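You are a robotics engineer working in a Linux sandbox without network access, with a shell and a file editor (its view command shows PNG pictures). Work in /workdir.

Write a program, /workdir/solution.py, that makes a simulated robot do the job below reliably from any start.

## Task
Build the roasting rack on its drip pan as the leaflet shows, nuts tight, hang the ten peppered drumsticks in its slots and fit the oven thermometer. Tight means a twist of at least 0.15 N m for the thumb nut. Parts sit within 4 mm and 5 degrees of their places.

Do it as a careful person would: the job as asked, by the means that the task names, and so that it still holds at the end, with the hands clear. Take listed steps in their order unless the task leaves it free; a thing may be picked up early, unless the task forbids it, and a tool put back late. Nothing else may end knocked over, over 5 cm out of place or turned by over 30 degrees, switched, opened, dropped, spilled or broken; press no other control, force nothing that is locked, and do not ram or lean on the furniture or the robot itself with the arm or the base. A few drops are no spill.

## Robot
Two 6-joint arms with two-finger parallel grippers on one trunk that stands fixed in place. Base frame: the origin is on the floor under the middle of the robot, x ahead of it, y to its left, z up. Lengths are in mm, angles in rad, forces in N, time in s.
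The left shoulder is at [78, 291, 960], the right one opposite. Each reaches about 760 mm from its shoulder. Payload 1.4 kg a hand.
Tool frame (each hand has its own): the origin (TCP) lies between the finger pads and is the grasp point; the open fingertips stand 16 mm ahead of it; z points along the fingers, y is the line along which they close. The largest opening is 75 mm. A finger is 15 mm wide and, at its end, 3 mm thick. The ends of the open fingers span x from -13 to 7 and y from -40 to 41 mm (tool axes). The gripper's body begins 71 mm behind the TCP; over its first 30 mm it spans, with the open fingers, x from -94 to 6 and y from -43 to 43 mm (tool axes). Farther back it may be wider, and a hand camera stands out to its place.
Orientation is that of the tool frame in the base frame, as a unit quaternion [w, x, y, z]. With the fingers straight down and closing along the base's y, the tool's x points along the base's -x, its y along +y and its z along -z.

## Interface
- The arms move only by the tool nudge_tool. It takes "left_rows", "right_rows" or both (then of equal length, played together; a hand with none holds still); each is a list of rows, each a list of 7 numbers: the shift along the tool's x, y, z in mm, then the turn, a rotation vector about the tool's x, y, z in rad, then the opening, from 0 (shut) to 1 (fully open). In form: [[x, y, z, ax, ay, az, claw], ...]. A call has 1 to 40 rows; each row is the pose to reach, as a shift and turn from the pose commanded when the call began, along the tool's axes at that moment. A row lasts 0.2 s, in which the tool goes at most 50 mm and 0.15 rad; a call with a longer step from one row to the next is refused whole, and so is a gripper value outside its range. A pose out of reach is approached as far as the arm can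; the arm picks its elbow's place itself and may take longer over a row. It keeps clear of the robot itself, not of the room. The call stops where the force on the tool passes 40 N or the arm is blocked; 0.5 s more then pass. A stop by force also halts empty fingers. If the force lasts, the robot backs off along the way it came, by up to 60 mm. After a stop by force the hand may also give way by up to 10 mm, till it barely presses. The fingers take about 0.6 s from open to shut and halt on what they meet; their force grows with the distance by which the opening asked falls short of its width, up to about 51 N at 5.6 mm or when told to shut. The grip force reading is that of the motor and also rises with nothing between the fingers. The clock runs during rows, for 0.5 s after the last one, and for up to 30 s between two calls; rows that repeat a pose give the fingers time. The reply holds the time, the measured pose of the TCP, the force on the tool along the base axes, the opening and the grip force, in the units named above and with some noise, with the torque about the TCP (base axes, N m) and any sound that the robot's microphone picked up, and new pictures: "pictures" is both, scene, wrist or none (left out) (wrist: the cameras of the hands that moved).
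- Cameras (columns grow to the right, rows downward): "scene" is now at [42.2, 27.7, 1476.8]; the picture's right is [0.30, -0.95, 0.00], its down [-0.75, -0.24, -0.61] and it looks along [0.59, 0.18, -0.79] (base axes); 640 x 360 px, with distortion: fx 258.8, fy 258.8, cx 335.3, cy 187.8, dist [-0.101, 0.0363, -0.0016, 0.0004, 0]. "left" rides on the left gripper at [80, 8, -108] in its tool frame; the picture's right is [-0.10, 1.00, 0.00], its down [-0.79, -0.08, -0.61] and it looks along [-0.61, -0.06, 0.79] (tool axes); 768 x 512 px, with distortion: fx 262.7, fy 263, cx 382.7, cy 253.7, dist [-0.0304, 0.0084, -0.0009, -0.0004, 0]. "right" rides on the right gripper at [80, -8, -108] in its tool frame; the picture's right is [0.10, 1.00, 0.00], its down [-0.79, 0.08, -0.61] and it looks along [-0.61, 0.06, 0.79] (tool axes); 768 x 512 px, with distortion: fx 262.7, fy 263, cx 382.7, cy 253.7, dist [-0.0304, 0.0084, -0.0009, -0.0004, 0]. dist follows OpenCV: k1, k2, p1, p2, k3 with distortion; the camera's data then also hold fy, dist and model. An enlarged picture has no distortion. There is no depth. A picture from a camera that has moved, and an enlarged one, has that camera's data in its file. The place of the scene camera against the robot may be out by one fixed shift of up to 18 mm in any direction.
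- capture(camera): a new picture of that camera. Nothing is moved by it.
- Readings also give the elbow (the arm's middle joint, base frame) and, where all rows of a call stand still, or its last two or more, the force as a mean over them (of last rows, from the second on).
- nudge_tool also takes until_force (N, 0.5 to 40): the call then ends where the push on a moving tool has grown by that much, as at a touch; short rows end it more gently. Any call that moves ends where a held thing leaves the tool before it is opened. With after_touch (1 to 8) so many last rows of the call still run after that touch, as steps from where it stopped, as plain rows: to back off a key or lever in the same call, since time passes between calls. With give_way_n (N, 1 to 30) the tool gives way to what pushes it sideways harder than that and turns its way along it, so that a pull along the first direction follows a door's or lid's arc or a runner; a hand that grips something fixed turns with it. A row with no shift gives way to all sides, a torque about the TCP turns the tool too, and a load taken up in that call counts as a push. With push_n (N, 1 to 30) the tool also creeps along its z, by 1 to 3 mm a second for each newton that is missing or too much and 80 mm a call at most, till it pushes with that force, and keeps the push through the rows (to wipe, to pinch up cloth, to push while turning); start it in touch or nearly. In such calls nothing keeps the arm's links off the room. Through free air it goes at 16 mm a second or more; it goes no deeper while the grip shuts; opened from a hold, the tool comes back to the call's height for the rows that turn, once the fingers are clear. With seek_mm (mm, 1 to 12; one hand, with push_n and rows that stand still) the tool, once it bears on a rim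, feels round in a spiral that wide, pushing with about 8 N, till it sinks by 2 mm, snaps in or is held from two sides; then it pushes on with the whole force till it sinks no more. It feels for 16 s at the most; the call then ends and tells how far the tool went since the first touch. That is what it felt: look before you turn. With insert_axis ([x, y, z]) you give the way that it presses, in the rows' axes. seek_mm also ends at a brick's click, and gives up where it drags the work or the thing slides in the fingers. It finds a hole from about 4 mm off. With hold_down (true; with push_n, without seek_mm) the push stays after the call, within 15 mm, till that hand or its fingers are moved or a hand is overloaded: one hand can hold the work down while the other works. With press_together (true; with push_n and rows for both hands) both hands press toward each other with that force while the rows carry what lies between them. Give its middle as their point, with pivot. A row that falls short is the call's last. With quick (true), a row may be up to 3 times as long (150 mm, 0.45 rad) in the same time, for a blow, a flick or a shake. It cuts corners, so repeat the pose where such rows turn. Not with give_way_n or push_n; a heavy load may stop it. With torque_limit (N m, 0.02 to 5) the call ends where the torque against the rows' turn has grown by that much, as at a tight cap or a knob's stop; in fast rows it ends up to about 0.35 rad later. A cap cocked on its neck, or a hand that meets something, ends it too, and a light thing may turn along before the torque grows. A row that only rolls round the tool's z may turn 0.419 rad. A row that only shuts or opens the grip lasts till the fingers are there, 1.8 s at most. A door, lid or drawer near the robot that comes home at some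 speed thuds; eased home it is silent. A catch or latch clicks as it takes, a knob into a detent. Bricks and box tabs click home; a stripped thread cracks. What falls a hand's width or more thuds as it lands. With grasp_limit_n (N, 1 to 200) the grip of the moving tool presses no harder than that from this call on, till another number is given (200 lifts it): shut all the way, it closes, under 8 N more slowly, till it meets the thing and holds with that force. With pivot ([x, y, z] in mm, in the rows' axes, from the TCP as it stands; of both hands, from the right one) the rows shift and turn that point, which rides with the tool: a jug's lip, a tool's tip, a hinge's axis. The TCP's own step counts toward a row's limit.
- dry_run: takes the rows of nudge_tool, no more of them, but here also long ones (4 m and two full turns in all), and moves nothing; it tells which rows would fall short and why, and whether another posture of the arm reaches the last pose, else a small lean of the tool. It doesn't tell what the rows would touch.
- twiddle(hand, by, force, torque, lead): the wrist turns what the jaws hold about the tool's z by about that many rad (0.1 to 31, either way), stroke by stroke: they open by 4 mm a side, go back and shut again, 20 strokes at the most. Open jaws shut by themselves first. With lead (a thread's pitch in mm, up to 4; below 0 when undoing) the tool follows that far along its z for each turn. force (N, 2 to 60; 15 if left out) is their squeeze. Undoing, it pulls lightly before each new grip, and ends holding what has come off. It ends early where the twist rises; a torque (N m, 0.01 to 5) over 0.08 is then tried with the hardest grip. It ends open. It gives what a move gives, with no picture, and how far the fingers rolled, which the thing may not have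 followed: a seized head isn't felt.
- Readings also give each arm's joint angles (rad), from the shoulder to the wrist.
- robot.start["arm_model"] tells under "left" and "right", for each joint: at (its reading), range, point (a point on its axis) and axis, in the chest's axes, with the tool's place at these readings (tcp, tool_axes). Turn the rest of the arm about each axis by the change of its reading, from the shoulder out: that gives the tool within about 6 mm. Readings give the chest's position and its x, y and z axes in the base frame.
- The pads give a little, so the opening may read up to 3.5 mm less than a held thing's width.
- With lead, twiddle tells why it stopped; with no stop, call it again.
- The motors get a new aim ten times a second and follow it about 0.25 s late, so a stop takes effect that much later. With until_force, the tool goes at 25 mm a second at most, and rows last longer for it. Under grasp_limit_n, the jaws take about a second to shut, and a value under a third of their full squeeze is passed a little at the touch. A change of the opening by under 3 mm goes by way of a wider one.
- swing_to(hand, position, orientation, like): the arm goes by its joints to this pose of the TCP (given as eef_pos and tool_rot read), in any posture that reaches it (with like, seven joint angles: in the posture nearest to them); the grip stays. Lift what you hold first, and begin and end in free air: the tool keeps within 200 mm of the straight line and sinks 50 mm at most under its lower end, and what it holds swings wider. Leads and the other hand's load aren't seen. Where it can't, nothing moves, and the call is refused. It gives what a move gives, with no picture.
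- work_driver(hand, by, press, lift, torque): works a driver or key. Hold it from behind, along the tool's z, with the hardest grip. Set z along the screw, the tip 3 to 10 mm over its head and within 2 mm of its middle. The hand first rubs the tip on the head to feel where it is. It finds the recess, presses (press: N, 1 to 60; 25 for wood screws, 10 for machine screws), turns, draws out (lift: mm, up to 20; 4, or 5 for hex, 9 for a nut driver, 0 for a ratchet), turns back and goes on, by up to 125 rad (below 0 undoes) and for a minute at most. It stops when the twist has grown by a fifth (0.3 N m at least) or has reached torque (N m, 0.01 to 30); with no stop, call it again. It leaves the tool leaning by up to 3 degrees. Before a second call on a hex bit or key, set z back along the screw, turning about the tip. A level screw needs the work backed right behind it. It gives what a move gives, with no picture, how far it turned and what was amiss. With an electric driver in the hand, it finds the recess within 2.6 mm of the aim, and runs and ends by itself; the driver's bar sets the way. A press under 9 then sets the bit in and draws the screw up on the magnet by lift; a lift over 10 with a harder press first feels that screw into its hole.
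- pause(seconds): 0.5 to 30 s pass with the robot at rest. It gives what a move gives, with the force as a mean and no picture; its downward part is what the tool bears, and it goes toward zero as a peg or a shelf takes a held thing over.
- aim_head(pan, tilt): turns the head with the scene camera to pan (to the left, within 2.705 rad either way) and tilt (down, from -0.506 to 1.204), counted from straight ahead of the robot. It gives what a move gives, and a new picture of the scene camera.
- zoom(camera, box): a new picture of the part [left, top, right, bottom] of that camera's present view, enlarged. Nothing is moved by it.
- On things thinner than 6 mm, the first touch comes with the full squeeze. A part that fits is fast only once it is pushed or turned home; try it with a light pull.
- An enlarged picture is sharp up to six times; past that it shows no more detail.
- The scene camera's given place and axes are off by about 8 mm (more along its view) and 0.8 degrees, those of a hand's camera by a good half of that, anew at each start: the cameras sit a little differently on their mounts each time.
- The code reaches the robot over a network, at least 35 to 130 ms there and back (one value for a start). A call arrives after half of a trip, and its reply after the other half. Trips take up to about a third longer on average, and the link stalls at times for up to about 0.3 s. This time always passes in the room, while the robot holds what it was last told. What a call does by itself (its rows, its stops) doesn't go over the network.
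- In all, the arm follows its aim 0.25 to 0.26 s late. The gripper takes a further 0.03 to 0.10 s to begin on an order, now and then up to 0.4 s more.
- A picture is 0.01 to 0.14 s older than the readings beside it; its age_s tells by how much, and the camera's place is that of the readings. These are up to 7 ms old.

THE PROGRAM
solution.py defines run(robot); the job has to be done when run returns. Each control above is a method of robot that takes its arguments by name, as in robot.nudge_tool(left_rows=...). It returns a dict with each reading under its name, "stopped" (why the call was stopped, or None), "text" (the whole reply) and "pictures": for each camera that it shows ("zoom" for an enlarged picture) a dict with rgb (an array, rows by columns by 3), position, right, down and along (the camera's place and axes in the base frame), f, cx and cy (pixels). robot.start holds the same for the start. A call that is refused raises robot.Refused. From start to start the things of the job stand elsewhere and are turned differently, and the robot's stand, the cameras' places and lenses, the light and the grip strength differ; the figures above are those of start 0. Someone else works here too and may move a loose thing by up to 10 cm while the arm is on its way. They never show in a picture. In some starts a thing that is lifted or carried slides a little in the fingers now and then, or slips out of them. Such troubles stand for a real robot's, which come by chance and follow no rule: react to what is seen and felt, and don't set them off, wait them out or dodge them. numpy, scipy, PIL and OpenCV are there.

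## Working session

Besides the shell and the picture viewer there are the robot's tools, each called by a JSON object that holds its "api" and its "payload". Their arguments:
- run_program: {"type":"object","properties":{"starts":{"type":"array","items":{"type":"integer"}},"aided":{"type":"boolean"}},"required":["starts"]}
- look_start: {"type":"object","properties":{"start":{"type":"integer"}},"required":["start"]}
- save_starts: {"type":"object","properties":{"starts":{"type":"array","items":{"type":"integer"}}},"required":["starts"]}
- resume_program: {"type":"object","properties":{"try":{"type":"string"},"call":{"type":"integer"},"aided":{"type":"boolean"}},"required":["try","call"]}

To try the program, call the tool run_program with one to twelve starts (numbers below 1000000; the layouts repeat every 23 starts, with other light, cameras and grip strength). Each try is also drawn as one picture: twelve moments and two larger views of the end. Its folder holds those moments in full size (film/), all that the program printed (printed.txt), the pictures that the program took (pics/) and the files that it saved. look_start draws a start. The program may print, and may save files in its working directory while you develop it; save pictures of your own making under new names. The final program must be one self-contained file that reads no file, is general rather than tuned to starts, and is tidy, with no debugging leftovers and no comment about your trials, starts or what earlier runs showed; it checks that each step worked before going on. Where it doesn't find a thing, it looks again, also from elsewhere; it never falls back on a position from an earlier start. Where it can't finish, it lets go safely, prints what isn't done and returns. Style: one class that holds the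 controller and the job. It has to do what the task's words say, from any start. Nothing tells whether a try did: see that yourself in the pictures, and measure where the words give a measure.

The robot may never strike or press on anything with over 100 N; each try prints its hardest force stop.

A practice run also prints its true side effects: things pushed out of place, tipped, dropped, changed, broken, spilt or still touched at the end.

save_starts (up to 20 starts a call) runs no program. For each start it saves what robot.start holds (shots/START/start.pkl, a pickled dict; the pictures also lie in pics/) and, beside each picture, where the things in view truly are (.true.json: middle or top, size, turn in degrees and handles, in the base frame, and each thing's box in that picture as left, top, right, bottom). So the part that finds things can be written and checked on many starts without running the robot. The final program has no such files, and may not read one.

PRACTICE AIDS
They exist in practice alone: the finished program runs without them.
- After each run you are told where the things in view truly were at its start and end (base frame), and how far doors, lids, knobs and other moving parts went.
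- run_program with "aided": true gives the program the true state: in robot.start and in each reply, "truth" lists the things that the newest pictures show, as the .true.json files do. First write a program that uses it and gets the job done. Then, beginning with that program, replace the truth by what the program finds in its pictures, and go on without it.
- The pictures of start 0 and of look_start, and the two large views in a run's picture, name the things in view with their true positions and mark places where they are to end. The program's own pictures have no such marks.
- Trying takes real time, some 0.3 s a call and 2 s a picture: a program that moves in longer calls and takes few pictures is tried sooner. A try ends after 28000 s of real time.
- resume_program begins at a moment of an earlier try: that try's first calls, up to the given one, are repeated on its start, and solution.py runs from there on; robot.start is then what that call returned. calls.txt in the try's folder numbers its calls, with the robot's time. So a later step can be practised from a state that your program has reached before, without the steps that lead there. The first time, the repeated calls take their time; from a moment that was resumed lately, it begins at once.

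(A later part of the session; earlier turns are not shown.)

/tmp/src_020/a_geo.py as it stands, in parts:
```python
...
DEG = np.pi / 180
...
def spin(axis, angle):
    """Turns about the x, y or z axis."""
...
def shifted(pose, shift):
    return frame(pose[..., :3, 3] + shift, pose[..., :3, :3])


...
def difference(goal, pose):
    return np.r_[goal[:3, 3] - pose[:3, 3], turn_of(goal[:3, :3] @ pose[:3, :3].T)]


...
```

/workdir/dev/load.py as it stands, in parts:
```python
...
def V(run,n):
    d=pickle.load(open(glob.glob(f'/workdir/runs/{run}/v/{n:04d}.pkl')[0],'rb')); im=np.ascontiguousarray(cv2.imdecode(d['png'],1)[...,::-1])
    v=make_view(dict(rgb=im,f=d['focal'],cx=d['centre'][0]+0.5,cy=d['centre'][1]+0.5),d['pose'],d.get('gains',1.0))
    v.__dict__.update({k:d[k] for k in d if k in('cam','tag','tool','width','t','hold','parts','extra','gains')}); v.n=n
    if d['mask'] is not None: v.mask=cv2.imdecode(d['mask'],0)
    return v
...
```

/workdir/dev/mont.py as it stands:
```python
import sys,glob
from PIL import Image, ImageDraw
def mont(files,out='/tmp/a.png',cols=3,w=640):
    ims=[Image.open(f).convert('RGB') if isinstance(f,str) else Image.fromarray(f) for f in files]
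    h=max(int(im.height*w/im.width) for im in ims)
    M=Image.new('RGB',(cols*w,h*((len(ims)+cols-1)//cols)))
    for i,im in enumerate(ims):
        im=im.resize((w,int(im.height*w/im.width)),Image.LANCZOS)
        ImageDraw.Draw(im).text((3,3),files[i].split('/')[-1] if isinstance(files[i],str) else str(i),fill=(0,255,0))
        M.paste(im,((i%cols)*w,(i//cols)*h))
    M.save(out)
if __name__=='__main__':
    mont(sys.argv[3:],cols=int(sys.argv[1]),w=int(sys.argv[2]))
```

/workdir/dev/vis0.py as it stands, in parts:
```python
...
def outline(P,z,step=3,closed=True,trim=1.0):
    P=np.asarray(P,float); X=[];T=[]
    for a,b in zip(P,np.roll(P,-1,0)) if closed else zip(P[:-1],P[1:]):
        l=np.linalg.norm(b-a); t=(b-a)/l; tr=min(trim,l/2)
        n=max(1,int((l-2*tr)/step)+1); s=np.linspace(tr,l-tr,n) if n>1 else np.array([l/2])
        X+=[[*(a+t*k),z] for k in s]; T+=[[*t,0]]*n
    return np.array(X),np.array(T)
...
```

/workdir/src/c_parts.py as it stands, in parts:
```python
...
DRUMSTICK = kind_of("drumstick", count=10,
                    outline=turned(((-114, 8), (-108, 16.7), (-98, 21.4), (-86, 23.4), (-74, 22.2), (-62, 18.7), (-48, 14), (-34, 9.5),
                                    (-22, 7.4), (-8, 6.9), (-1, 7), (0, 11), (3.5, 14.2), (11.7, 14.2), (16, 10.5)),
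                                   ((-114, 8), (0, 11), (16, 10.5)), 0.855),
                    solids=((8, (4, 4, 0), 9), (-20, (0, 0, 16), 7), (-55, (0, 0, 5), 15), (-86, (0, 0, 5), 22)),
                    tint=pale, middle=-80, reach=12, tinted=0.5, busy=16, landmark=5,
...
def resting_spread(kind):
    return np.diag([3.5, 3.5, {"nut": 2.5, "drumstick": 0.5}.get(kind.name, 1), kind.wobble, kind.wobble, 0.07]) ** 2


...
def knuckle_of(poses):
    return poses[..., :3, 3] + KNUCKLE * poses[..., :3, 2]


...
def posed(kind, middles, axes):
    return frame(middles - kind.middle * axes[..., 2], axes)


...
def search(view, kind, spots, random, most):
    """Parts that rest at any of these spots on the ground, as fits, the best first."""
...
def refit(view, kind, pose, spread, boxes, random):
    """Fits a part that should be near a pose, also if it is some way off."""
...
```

```bash
cd /workdir/dev; cat mock.py | cut -c1-220; cat t74.py | cut -c1-200
```

```text
from load import *
def desc(p): return '%s t%d y%d'%(middle_of(p.kind,p.pose).round().astype(int),np.arccos(np.clip(p.pose[2,2],-1,1))/DEG,np.arctan2(p.pose[1,2],p.pose[0,2])/DEG)
def hl(T): return 'h%d l%d r%d'%(heading_of(T)/DEG,np.arctan2(-T[2,0],-T[2,2])/DEG,np.arcsin(T[2,1])/DEG)
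PANS={0:(440,130),1:(440,30),2:(440,130),3:(440,30),4:(440,80),5:(490,130),6:(390,30),7:(390,130),8:(490,30),9:(490,30),10:(490,-20),11:(490,-20),12:(490,-70),13:(490,30),14:(440,-20),15:(490,-70),16:(490,-20),17:(490,30
class MockRobot:
    class Refused(Exception): pass
    def __init__(s):
        s.start=pickle.load(open('/workdir/shots/0/start.pkl','rb')); s.t=0; s.n=0; s.w={h:75. for h in HANDS}; s.between={h:0 for h in HANDS}; s.seated=lambda:False
        s.pose={h:frame(s.start[h+'_eef_pos'],Rotation.from_quat(np.roll(s.start[h+'_tool_rot'],-1)).as_matrix()) for h in HANDS}
    def reply(s):
        r=dict(t=s.t,stopped=None,text=''); s.n+=1
        for h in HANDS:
            r.update({h+'_eef_pos':s.pose[h][:3,3],h+'_tool_rot':np.roll(Rotation.from_matrix(s.pose[h][:3,:3]).as_quat(),1),h+'_gripper_width':s.w[h],h+'_ft_force':[0,0,0],h+'_wrist_torque':[0,0,0.5*(20<s.w[h]<25)]})
        return r
    def nudge_tool(s,**k):
        json.dumps(k)
        for h in HANDS:
            rows=k.get(h+'_rows')
            if rows:
                rows=np.array(rows); assert len(rows)<=40 and np.isfinite(rows).all()
                w=max(rows[-1,6]*75,s.between[h]); s.t+=0.2*len(rows)+0.6+0.8*(abs(w-s.w[h])>1)
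                s.pose[h]=s.pose[h]@frame(rows[-1,:3],turn(rows[-1,3:6])); s.w[h]=w
        r=s.reply()
        if 'torque_limit' in k and s.seated(): r['stopped']='torque'
        return r
    def pause(s,seconds): s.t+=seconds; return s.reply()
    def swing_to(s,**k): json.dumps(k); return s.reply()
import load;  load.friction_play=lambda t:0*t; load.load_lead=lambda j,l:0*j
THERM={4:(90,-335,772,90,-100),6:(175,-354,762,90,59),0:(185.3,-417.4,753,162,179),1:(201.5,-374.4,761.8,89,4),2:(174.6,-346.4,767.9,65,-140),3:(145.2,-340.8,777.7,64,179),7:(-82.3,-356.9,772.8,73,0),11:(-195.3,-416.7,76
LEAF={0:(231,-28,8),1:(275,-4,-2.5),3:(231,-52,-1),5:(235,0,-4),6:(247,-60,3.5),7:(231,-28,-2.5),9:(267,-64,11),11:(267,0,-16),12:(223,-68,-1),14:(275,-36,-1),16:(243,-32,8),18:(207,4,2)}
def leaf(v): x,y,a=LEAF.get(v.n,(225,-30,0)); return frame((x,y,742),spin(2,a*DEG)@spin(1,-60*DEG))
load.find_leaflet=leaf
class Mock(RackBuilder):
    quiet=False
    def __init__(s,n,nuts=()):
        RackBuilder.__init__(s,MockRobot()); s.n=n; s.nuts=nuts; s.pics=0; s.picks={}
        for a in s.arms.values(): a.errors[18:24]=0
    def say(s,*a):
        if not s.quiet: print('   [%ds]'%s.robot.t,*a)
    def find_site(s): s.pics+=1; s.site=frame((*PANS[s.n],0)); s.leaflet=leaf(s)
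    def balance(s,*a): pass
    def face(s,p): s.pics+=1; return Record(pose=frame((-400,0,1480)))
    def sight_mouth(s,h,v,p): s.pics+=1; return p
    def calibrate(s,h): pass
    def look(s,h,*a,**k): s.pics+=1
    def survey(s,p): s.pics+=2; return Record()
    def sight_plate(s,h,v): s.pics+=1; p=s.held(h); return placed(p,HOLES*np.sign(p[0,0]))
    def sight_fitted(s,part,c,v): s.pics+=1; return Record(score=1,pose=part.pose)
    def close_look(s,h,p,*a,**k): s.pics+=2; return True
    def check_hold(s,*a,**k): s.pics+=2; return Record(pose=s.camera(a[0]))
    def tighten(s,nut,goal):
        t=s.robot.t; p=s.stroke_plan(nut,goal)
        RackBuilder.tighten(s,nut,goal); s.say('   strokes',p.hand,'lean %d from %d span %d'%(p.lean/DEG,p.first/DEG,(p.first-p.last)/DEG),'%ds'%(s.robot.t-t))
    def reclaim(s,*a): s.pics+=3
    def recover(s):
        import traceback; s.say('RECOVER',traceback.format_exc().split('\n')[-2],[l.split(', in ')[-1] for l in traceback.format_exc().split('\n') if ', in ' in l]); RackBuilder.recover(s)
    def overview(s,kinds):
        def add(k,p): s.parts.append(Record(kind=k,pose=p,fitted=False,tight=False,allowance=0))
        if PLATE in kinds:
            add(PLATE,frame((0,365,764.5))); add(POST,frame((116,-367,750)))
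            for x in(-35,30):
                for y in(-335,-400): add(LEG,frame((x,y,750)))
            for x in(-141,-65,-3,73,134):
                for k in(-1,1): add(DRUMSTICK,posed(DRUMSTICK,np.array([x,k*232,768.5]),spin(2,-k*np.pi/2)@spin(1,93*DEG)))
        if THERMOMETER in kinds and s.missing(THERMOMETER):
            t=[t for t in truth0(s.n) if 'therm' in t['name']][0]; A=spin(2,(t['yaw']+180)*DEG)@spin(1,t['tilt']*DEG)
            q=THERM.get(s.n)
            add(THERMOMETER,posed(THERMOMETER,np.array(q[:3]),spin(2,q[4]*DEG)@spin(1,q[3]*DEG)) if q else frame(np.array(t['centre'])-[*PANS[s.n],0]-40*A[:,2],A))
        if NUT in kinds and s.missing(NUT):
            rs=np.random.default_rng(s.n); nuts=list(s.nuts)
            for p in pickle.load(open('/workdir/dev/nuts.pkl','rb')).get(s.n,[]) if not nuts else (): add(NUT,p)
            while s.missing(NUT):
                x,y,t,yaw=nuts.pop() if nuts else (rs.uniform(-190,200),rs.uniform(-500,-295),rs.choice([0,0,90,90,180]),rs.uniform(0,360))
                g=750 if abs(x)<170 and abs(y)<440 else 740
                if s.nuts or distances(np.array([[x,y,g+10.]]),s.boxes(skip=('ground',)))[0]>25: add(NUT,posed(NUT,np.array([x,y,g+{0:10,180:5,90:12}[t]]),spin(2,yaw*DEG)@spin(1,t*DEG)))
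    def pick_up(s,move):
        s.robot.between[move.hand]=move.width-1; part=move.part; s.picks[part.kind.name]=s.picks.get(part.kind.name,0)+1
        if part.kind.name in SHOW: s.say('pick',move.hand,part.kind.name,desc(part),'at',move.height,hl(move.tool),'->',(move.place[:3,3]).round(),'t%d'%(np.arccos(move.place[2,2])/DEG),hl(move.end))
        return RackBuilder.pick_up(s,move)
    def draw_back(s,h): s.robot.between[h]=23 if s.parts and any(p.kind is NUT and p.fitted and not p.tight for p in s.parts) else 0; RackBuilder.draw_back(s,h)
    def test_stroke(s,plan,*a): s.robot.between[plan.hand]=23; return RackBuilder.test_stroke(s,plan,*a)
SHOW=('nut','drumstick','thermometer')
NUTS={1:[(82,-337,0,0),(136,-315,0,0),(-19,-474,0,0),(-85,-493,0,0)],5:[(-141,-326,0,0),(68,-303,0,0),(-57,-443,0,0),(206,-374,180,0)],7:[(183,-331,0,0),(90,-476,0,0),(-20,-486,0,0),(-181,-415,90,180)],
      10:[(-42,-491,0,0),(-176,-448,0,0),(190,-420,0,0),(85,-395,0,0)],16:[(79,-320,0,0),(-129,-481,0,0),(64,-458,0,0),(-2,-399,0,0)],18:[(132,-307,0,0),(134,-444,0,0),(-121,-408,0,0),(0,-445,0,0)]}
if __name__=='__main__':
  for n in map(int,sys.argv[1:]):
    t=time.time(); b=Mock(n,NUTS.get(n,())); print(n,PANS[n])
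    b.work()
    print('   sim %ds calls %d pics %d cpu %ds'%(b.robot.t,b.robot.n,b.pics,time.time()-t),b.picks,flush=True)
from load import *
for run in ('018_start54','018_start59','018_start65'):
    b=CP(run,'plate'); b.random=np.random.default_rng(0); b.__dict__.setdefault('mat',np.eye(4))
    for a in b.arms.values(): a.spurned=[]
    print(run,int(run[9:])%23,b.site[:2,3].round(),'leaflet',b.leaflet[:2,3],[b.shoulder(h)[:3,3].round() for h in HANDS])
    D=sorted(b.known(DRUMSTICK),key=lambda p:-p.pose[0,3]); b.forget(D[2:]+b.known(NUT)); b.parts+=[part_at(k,g,True) for k,g in STEPS[5:13]]
    for p,hand in zip(sorted(D[:2],key=lambda p:-p.pose[1,3]),HANDS):
      for name,h0 in (('norm',np.arctan2(p.pose[1,2],p.pose[0,2])),('rev',np.arctan2(p.pose[1,2],p.pose[0,2])+np.pi)):
        out=''
        for off in (-40,-30,-20,-10,0,10,20,30,40):
            lean,roll=grid(np.arange(-40,70,10)*DEG,np.arange(-30,31,7.5)*DEG)
            T=frame(knuckle_of(p.pose),pointing(h0+off*DEG,lean)@spin(0,roll))@frame((0,0,-8))
            ways=np.stack([T, shifted(T, 32 * UP), b.backed_off(T, 50)], 1)
            c=b.strain(hand,ways,b.boxes(skip=(p,)),44)+b.awkwardness(T); k=c.argmin()
            out+=' %3d:%4.1f l%-3d r%-3d'%(off,c[k],round(lean[k]/DEG),round(roll[k]/DEG)) if c[k]<99 else ' %3d:      -       '%off
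        print(hand[0],name[0],out)
```

```bash
cd /workdir/dev; cat load.py | cut -c1-240; cat t31.py | cut -c1-200; cd ../runs; for a in "53 820" "77 1286" "77 1316" "55 963" "88 1003" "88 1259"; do set -- $a; grep -A3 "^\[$2 .*PICK" 020_start$1/log.txt | cut -c1-130 | tail -3; done
```

```text
import glob,pickle,sys,json,time
sys.path.insert(0,'/workdir/dev')
from mont import mont
_src=''.join(open(f).read() for f in sorted(glob.glob('/workdir/src/[a-y]_*.py')))
exec(compile(_src,'src','exec'))
np.set_printoptions(precision=2,suppress=True,linewidth=170)
def truth0(s):
    return json.load(open(f'/workdir/shots/{s}/pics/000_scene.true.json'))['things']
def dots(view,X,k=1,col=(0,255,0),im=None,r=6):
    im=cv2.resize(view.image,None,fx=k,fy=k,interpolation=cv2.INTER_CUBIC) if im is None else im
    for u in (project(view,np.asarray(X)[:,:3])+0.5)*k-0.5:
        if np.abs(u).max()<5000: cv2.circle(im,(int(round(u[0]*8)),int(round(u[1]*8))),r,col,-1,cv2.LINE_AA,3)
    return im
class Fake:
    def __init__(s,start): s.start=start; s.next=None
    def __getattr__(s,n):
        if n.startswith('__'): raise AttributeError(n)
        return lambda **k:s.next
def V(run,n):
    d=pickle.load(open(glob.glob(f'/workdir/runs/{run}/v/{n:04d}.pkl')[0],'rb')); im=np.ascontiguousarray(cv2.imdecode(d['png'],1)[...,::-1])
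    v=make_view(dict(rgb=im,f=d['focal'],cx=d['centre'][0]+0.5,cy=d['centre'][1]+0.5),d['pose'],d.get('gains',1.0))
    v.__dict__.update({k:d[k] for k in d if k in('cam','tag','tool','width','t','hold','parts','extra','gains')}); v.n=n
    if d['mask'] is not None: v.mask=cv2.imdecode(d['mask'],0)
    return v
def VS(run,tag=None):
    out=[]
    for f in sorted(glob.glob(f'/workdir/runs/{run}/v/*.pkl')):
        d=pickle.load(open(f,'rb'))
        if tag is None or tag in d['tag']: out.append((int(f[-8:-4]),d['cam'],d['tag'],round(d['focal'])))
    return out
def CP(run,name):
    import base64,zlib
    b=RackBuilder.__new__(RackBuilder); b.__dict__.update(pickle.loads(zlib.decompress(base64.b64decode(open(glob.glob(f'/workdir/runs/{run}/cp_{name}.txt')[0]).read()))))
    for p in getattr(b,'parts',[]): p.kind=globals()[p.kind.upper()]
    return b
def label(v,im=None):
    im=(v.image if im is None else im).copy(); cv2.putText(im,'%d %s'%(v.n,v.tag),(30,22),0,0.7,(0,255,0),2); return im
def outline_on(v,kind,pose,im,col=(0,255,0),k=1):
    return dots(v,edges_at(pose,kind.outline(placed(inverse(pose),[v.pose[:3,3]])[0],2.5)),k,col,im,r=6)
def drawn(v):
    im=v.image.copy()
    for name,p in v.parts: outline_on(v,globals()[name.upper()],p,im)
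    if getattr(v,'hold',None): outline_on(v,globals()[v.hold[0].upper()],v.tool@v.hold[1],im,(0,255,255))
    for name,p in getattr(v,'extra',[]):
        if name.startswith('mouth'):
            k=globals()[name[6:].upper()]; m=shifted(p,k.depth*UP); dots(v,edges_at(m,k.mouth(placed(inverse(m),[v.pose[:3,3]])[0],1.5)),1,(255,0,255),im); continue
        outline_on(v,globals()[name.upper()],p,im,(255,0,255))
    return label(v,im)
def PICS(run):
    import os
    from PIL import Image
    d=f'/workdir/runs/{run}/'; fs=sorted((f for f in os.listdir(d+'pics') if f.endswith('.png') and not f.startswith('000')),key=lambda f:int(f.split('_')[0]))
    calls=[l.split() for l in open(d+'calls.txt') if l.split()[-1] in('aim_head','zoom','capture')]
    assert len(fs)==len(calls),(len(fs),len(calls))
    idx={int(c[0]):f for c,f in zip(calls,fs)}
    def get(n):
        p=json.load(open(d+'pics/'+idx[n][:-4]+'.json')); p['rgb']=np.array(Image.open(d+'pics/'+idx[n]).convert('RGB')); return p
    return idx,get
from load import *
run=sys.argv[1]; ims=[]
for a in sys.argv[3:]:
    if ':' in a: run,a=a.split(':')
    im=drawn(V(run,int(a))); k=min(640/im.shape[1],427/im.shape[0]); im=cv2.resize(im,None,fx=k,fy=k,interpolation=cv2.INTER_AREA)
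    ims.append(cv2.copyMakeBorder(im,0,427,0,640,0)[:427,:640])
c=int(sys.argv[2])
while len(ims)%c: ims.append(ims[0]*0)
cv2.imwrite('/tmp/a.png',np.vstack([np.hstack(ims[i:i+c]) for i in range(0,len(ims),c)])[...,::-1])
[822 1732s]   look left 153 0.66 [ 0.6 -1.2  1.1] [-0.4 -0.1  0.1]
[823 1732s] RECOVER <run_path>.Trouble: a drumstick is no longer where it was ['insist', 'fit_with_checkpoints', 'fit', 'fit', 'ha
[826 1740s] STEP drumstick [108.   44.5 907. ]
[1290 2504s]   look right UNMATCHED
[1291 2504s] RECOVER <run_path>.Trouble: a drumstick is no longer where it was ['insist', 'fit_with_checkpoints', 'fit', 'fit', 'h
[1294 2512s] STEP drumstick [-54.  -44.5 907. ]
[1320 2532s]   look right 75 0.57 [ 0.5 -0.3  0.5] [ 0.  -0.1 -0.1]
[1321 2532s] RECOVER <run_path>.Trouble: a drumstick is no longer where it was ['insist', 'fit_with_checkpoints', 'fit', 'fit', 'h
[1324 2541s] STEP drumstick [-54.  -44.5 907. ]
[967 2178s]   look left UNMATCHED
[968 2178s] RECOVER <run_path>.Trouble: a drumstick is no longer where it was ['insist', 'fit_with_checkpoints', 'fit', 'fit', 'ha
[971 2186s] STEP drumstick [-108.    44.5  907. ]
[1007 2233s]   look left UNMATCHED
[1008 2233s] RECOVER <run_path>.Trouble: a drumstick is no longer where it was ['insist', 'fit_with_checkpoints', 'fit', 'fit', 'h
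[1011 2242s] STEP drumstick [-108.    44.5  907. ]
[1263 2605s]   look right UNMATCHED
[1264 2605s] RECOVER <run_path>.Trouble: a drumstick is no longer where it was ['insist', 'fit_with_checkpoints', 'fit', 'fit', 'h
[1267 2613s] STEP drumstick [-54.  -44.5 907. ]
```

```bash
cd /workdir/dev; python t31.py 020_start53 2 822 823 020_start55:967 968 020_start77:1320 1321
```

```text
(no output)
```

View /tmp/a.png

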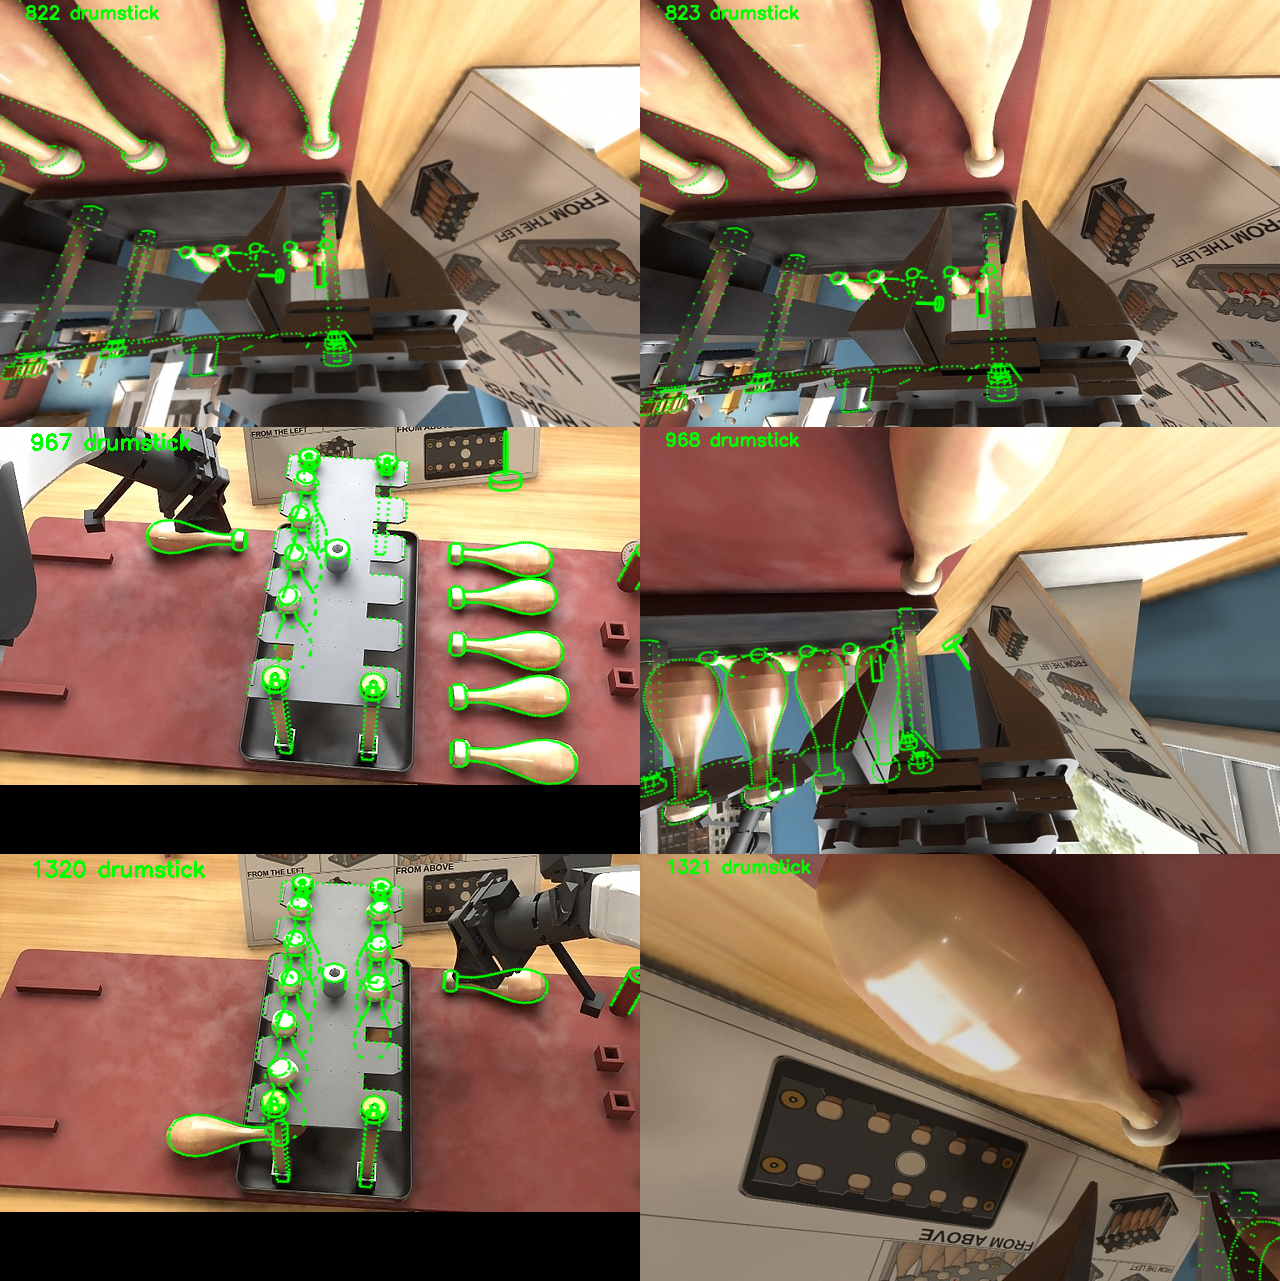

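```bash
cd /workdir/dev; cat > t97.py <<'E'
from load import *
import re
def half(cut): return Record(**{**vars(DRUMSTICK),'middle':-10,'outline':lambda eye,step:(lambda e:e[e[:,2]>cut])(DRUMSTICK.outline(eye,step))})
rs=np.random.default_rng(0)
for st in (53,55,77,88,63):
    run='020_start%d'%st; L=open(f'/workdir/runs/{run}/log.txt').read().split('\n')
    for i,l in enumerate(L):
        if 'PICK' in l and 'drumstick' in l and ' t0 y' not in l and ' t1 y' not in l:
            m=np.array([float(x) for x in re.search(r'drumstick \[(.*?)\]',l).group(1).split()])
            if m[0]<60: continue
            e=next(x for x in L[i+1:] if '  close' in x or 'RECOVER' in x); n=int(e[1:].split()[0])
            try: v=V(run,n); w=V(run,int(l[1:].split()[0])+2) if 0 else None
            except Exception as x: continue
            yaw=float(re.search(r't\d+ y(-?\d+)',l).group(1))
            pose=posed(DRUMSTICK,m,spin(2,yaw*DEG)@spin(1,93*DEG)); out=''
            for K in (DRUMSTICK,half(-62),half(-40)):
                sp=resting_spread(DRUMSTICK)
                f=refit(v,K,pose,sp,(),rs); out+=' | %.2f %3d %s %4.1f'%(f.share,f.hits,(knuckle_of(f.pose)-knuckle_of(pose)).round(1),difference(f.pose,pose)[5]/DEG)
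                if K is not DRUMSTICK: out+=' neg '+' '.join('%.2f'%refit(v,K,shifted(pose,d),sp,(),rs).share for d in ((30,0,0),(0,35*np.sign(m[1]),0)))
            print(st,n,'OK ' if 'close' in e and 'RECOVER' not in e else 'BAD',out,flush=True)
E
OMP_NUM_THREADS=1 python t97.py | sed 's/  */ /g'
```

```text
53 823 BAD | 0.68 58 [ 0. 1.3 -1.2] -0.8 | 0.74 52 [ 0.2 1.2 -2.1] -0.5 neg 0.64 0.73 | 0.54 30 [ 1. -0.4 0. ] 1.3 neg 0.50 0.30
53 891 OK | 0.67 55 [ 0.7 1. -1.4] 0.3 | 0.67 47 [ 0.8 1.9 -0.4] 0.3 neg 0.74 0.47 | 0.66 37 [ 0.8 2.2 -0.3] 0.2 neg 0.45 0.64
53 1014 OK | 0.61 50 [ 0.4 -0.3 0.4] -1.7 | 0.63 43 [0.1 0.1 0.2] -1.4 neg 0.73 0.62 | 0.48 26 [0. 0.3 0.1] -1.3 neg 0.65 0.65
53 1045 OK | 0.58 49 [ 1.1 -0.8 0. ] -1.6 | 0.71 50 [ 0.9 0.1 -1.6] -1.4 neg 0.65 0.70 | 0.51 28 [0.1 2.5 0.1] 1.2 neg 0.64 0.36
53 1113 OK | 0.66 56 [-8.2 10.7 -3.7] 7.1 | 0.68 55 [-7.8 13.2 -0.6] 7.1 neg 0.36 0.66 | 0.64 41 [-7.8 11.8 -2. ] 7.6 neg 0.35 0.68
53 1116 OK | 0.67 56 [ 0.2 0.9 -1.3] 0.2 | 0.71 48 [ 0.1 1.8 -0.3] 0.2 neg 0.69 0.68 | 0.63 34 [ 0.2 1.6 -0.2] 0.2 neg 0.67 0.69
55 943 OK | 0.67 58 [-1.1 0.5 -1. ] -1.0 | 0.68 48 [-0.9 1.1 -0.4] -0.8 neg 0.69 0.77 | 0.65 37 [-0.9 1.7 -0.2] -0.8 neg 0.36 0.64
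55 968 BAD | 0.49 34 [-0.3 2.9 1.4] -0.7 | 0.69 36 [ 0.7 2.3 -0. ] 0.0 neg 0.63 0.30 | 0.42 17 [-0.8 -1.8 0.2] -2.7 neg 0.38 0.36
55 1157 OK | 0.77 55 [-1. 0.4 -0. ] -0.8 | 0.77 48 [-1.1 0.2 -0. ] -0.7 neg 0.68 0.70 | 0.77 36 [-1.2 0.5 -0.2] -0.3 neg 0.44 0.55
55 1184 OK | 0.58 37 [ 0.4 1.3 -2.6] -0.9 | 0.54 26 [-0.9 -2.6 -0.3] -0.7 neg 0.49 0.52 | 0.56 23 [-0.5 -4.3 -2. ] -1.4 neg 0.33 0.37
55 1351 OK | 0.75 79 [-1.2 -0.9 -0.6] -1.0 | 0.80 68 [-1.2 -0.7 -0.2] -0.7 neg 0.80 0.79 | 0.69 46 [-1. -0.3 -0.1] -0.3 neg 0.73 0.56
77 1051 OK | 0.66 57 [-0.5 -1. -1.2] -0.8 | 0.70 49 [-0.3 -0.1 -0.4] -0.6 neg 0.75 0.53 | 0.66 37 [-0.2 0.4 -0.3] -0.5 neg 0.69 0.47
77 1078 OK | 0.65 51 [1.7 0. 3.5] -1.2 | 0.62 39 [ 3.5 -5.4 0.1] -0.9 neg 0.67 0.65 | 0.56 27 [ 3.4 -1.2 0.1] 0.3 neg 0.59 0.62
77 1209 OK | 0.71 64 [ 3.7 -1.9 -2.4] -1.4 | 0.78 57 [ 3.5 -2.4 -1.9] -1.1 neg 0.75 0.70 | 0.74 45 [ 3.4 -2.4 -1.5] -0.4 neg 0.66 0.69
77 1291 BAD | 0.51 42 [-1.9 -3. 2.1] -0.3 | 0.52 30 [-0.2 0.5 0.5] -0.2 neg 0.67 0.65 | 0.61 28 [-0.5 0.6 0.3] 1.3 neg 0.28 0.54
77 1316 OK | 0.37 35 [-5.6 15.1 0.3] -1.1 | 0.53 28 [-5.1 14.6 1.2] -1.9 neg 0.32 0.43 | 0.49 20 [-4.6 4.1 0.2] -5.5 neg 0.42 0.54
77 1321 BAD | 0.48 51 [-0.6 0.2 -0.6] 0.5 | 0.56 33 [-1.2 -1.7 0.4] 0.4 neg 0.58 0.52 | 0.63 26 [ 0.9 1.2 -0.9] -3.3 neg 0.43 0.66
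88 928 OK | 0.61 51 [-0.1 3.1 0.8] -0.2 | 0.65 45 [0.2 2.6 0.2] 0.1 neg 0.65 0.56 | 0.49 27 [0.2 1.1 0.1] 0.3 neg 0.68 0.61
88 1008 BAD | 0.43 29 [-2.6 4.8 2. ] -1.3 | 0.54 27 [-1.7 1.4 0.5] -1.3 neg 0.62 0.44 | 0.62 25 [-0.2 1.9 -1.5] 0.6 neg 0.27 0.50
88 1220 OK | 0.71 62 [ 0.5 0.6 -0.5] -0.6 | 0.72 50 [ 0.6 0.1 -0.2] -0.6 neg 0.73 0.55 | 0.65 36 [ 0.4 0.1 -0.3] -0.3 neg 0.71 0.52
88 1264 BAD | 0.54 36 [-1.1 -1.7 -0.5] -0.2 | 0.62 32 [-0.9 -1.9 -0.2] -0.4 neg 0.25 0.47 | 0.50 20 [ 0.1 -1.9 -0.4] -1.6 neg 0.24 0.50
88 1293 OK | 0.54 38 [-1. -1.1 1.1] -1.4 | 0.50 26 [-0.7 -1.7 0.7] -1.3 neg 0.54 0.28 | 0.47 19 [-1.3 -2.4 0.3] -2.9 neg 0.18 0.40
88 1363 OK | 0.62 40 [-1.5 -4.2 -1.1] -1.1 | 0.76 35 [-2.4 -7. 0.3] -0.9 neg 0.39 0.58 | 0.55 22 [-1. -0.1 -1.3] -0.5 neg 0.37 0.59
63 929 OK | 0.70 63 [-0. 0.6 -1.2] -0.5 | 0.69 52 [ 0.2 1.4 -0.4] -0.3 neg 0.71 0.49 | 0.64 38 [ 0.2 1.8 -0.2] -0.3 neg 0.74 0.54
63 952 OK | 0.74 75 [-0.8 2. -0.8] -1.6 | 0.79 67 [-0.7 2.3 -0.3] -1.2 neg 0.75 0.77 | 0.78 52 [-0.5 2.5 -0.1] -0.7 neg 0.58 0.70
63 1049 OK | 0.62 55 [ 0.7 0.5 -0.6] -0.8 | 0.69 49 [ 0.6 0.1 -0.1] -0.7 neg 0.45 0.68 | 0.63 36 [ 0.5 -0.1 -0.2] -0.4 neg 0.62 0.50
63 1076 OK | 0.64 47 [-0.7 0.7 -1.3] -0.7 | 0.72 41 [-0.8 -0.7 -0.3] -1.0 neg 0.61 0.55 | 0.69 31 [-0.9 -0.7 -0.4] -0.7 neg 0.50 0.62
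```

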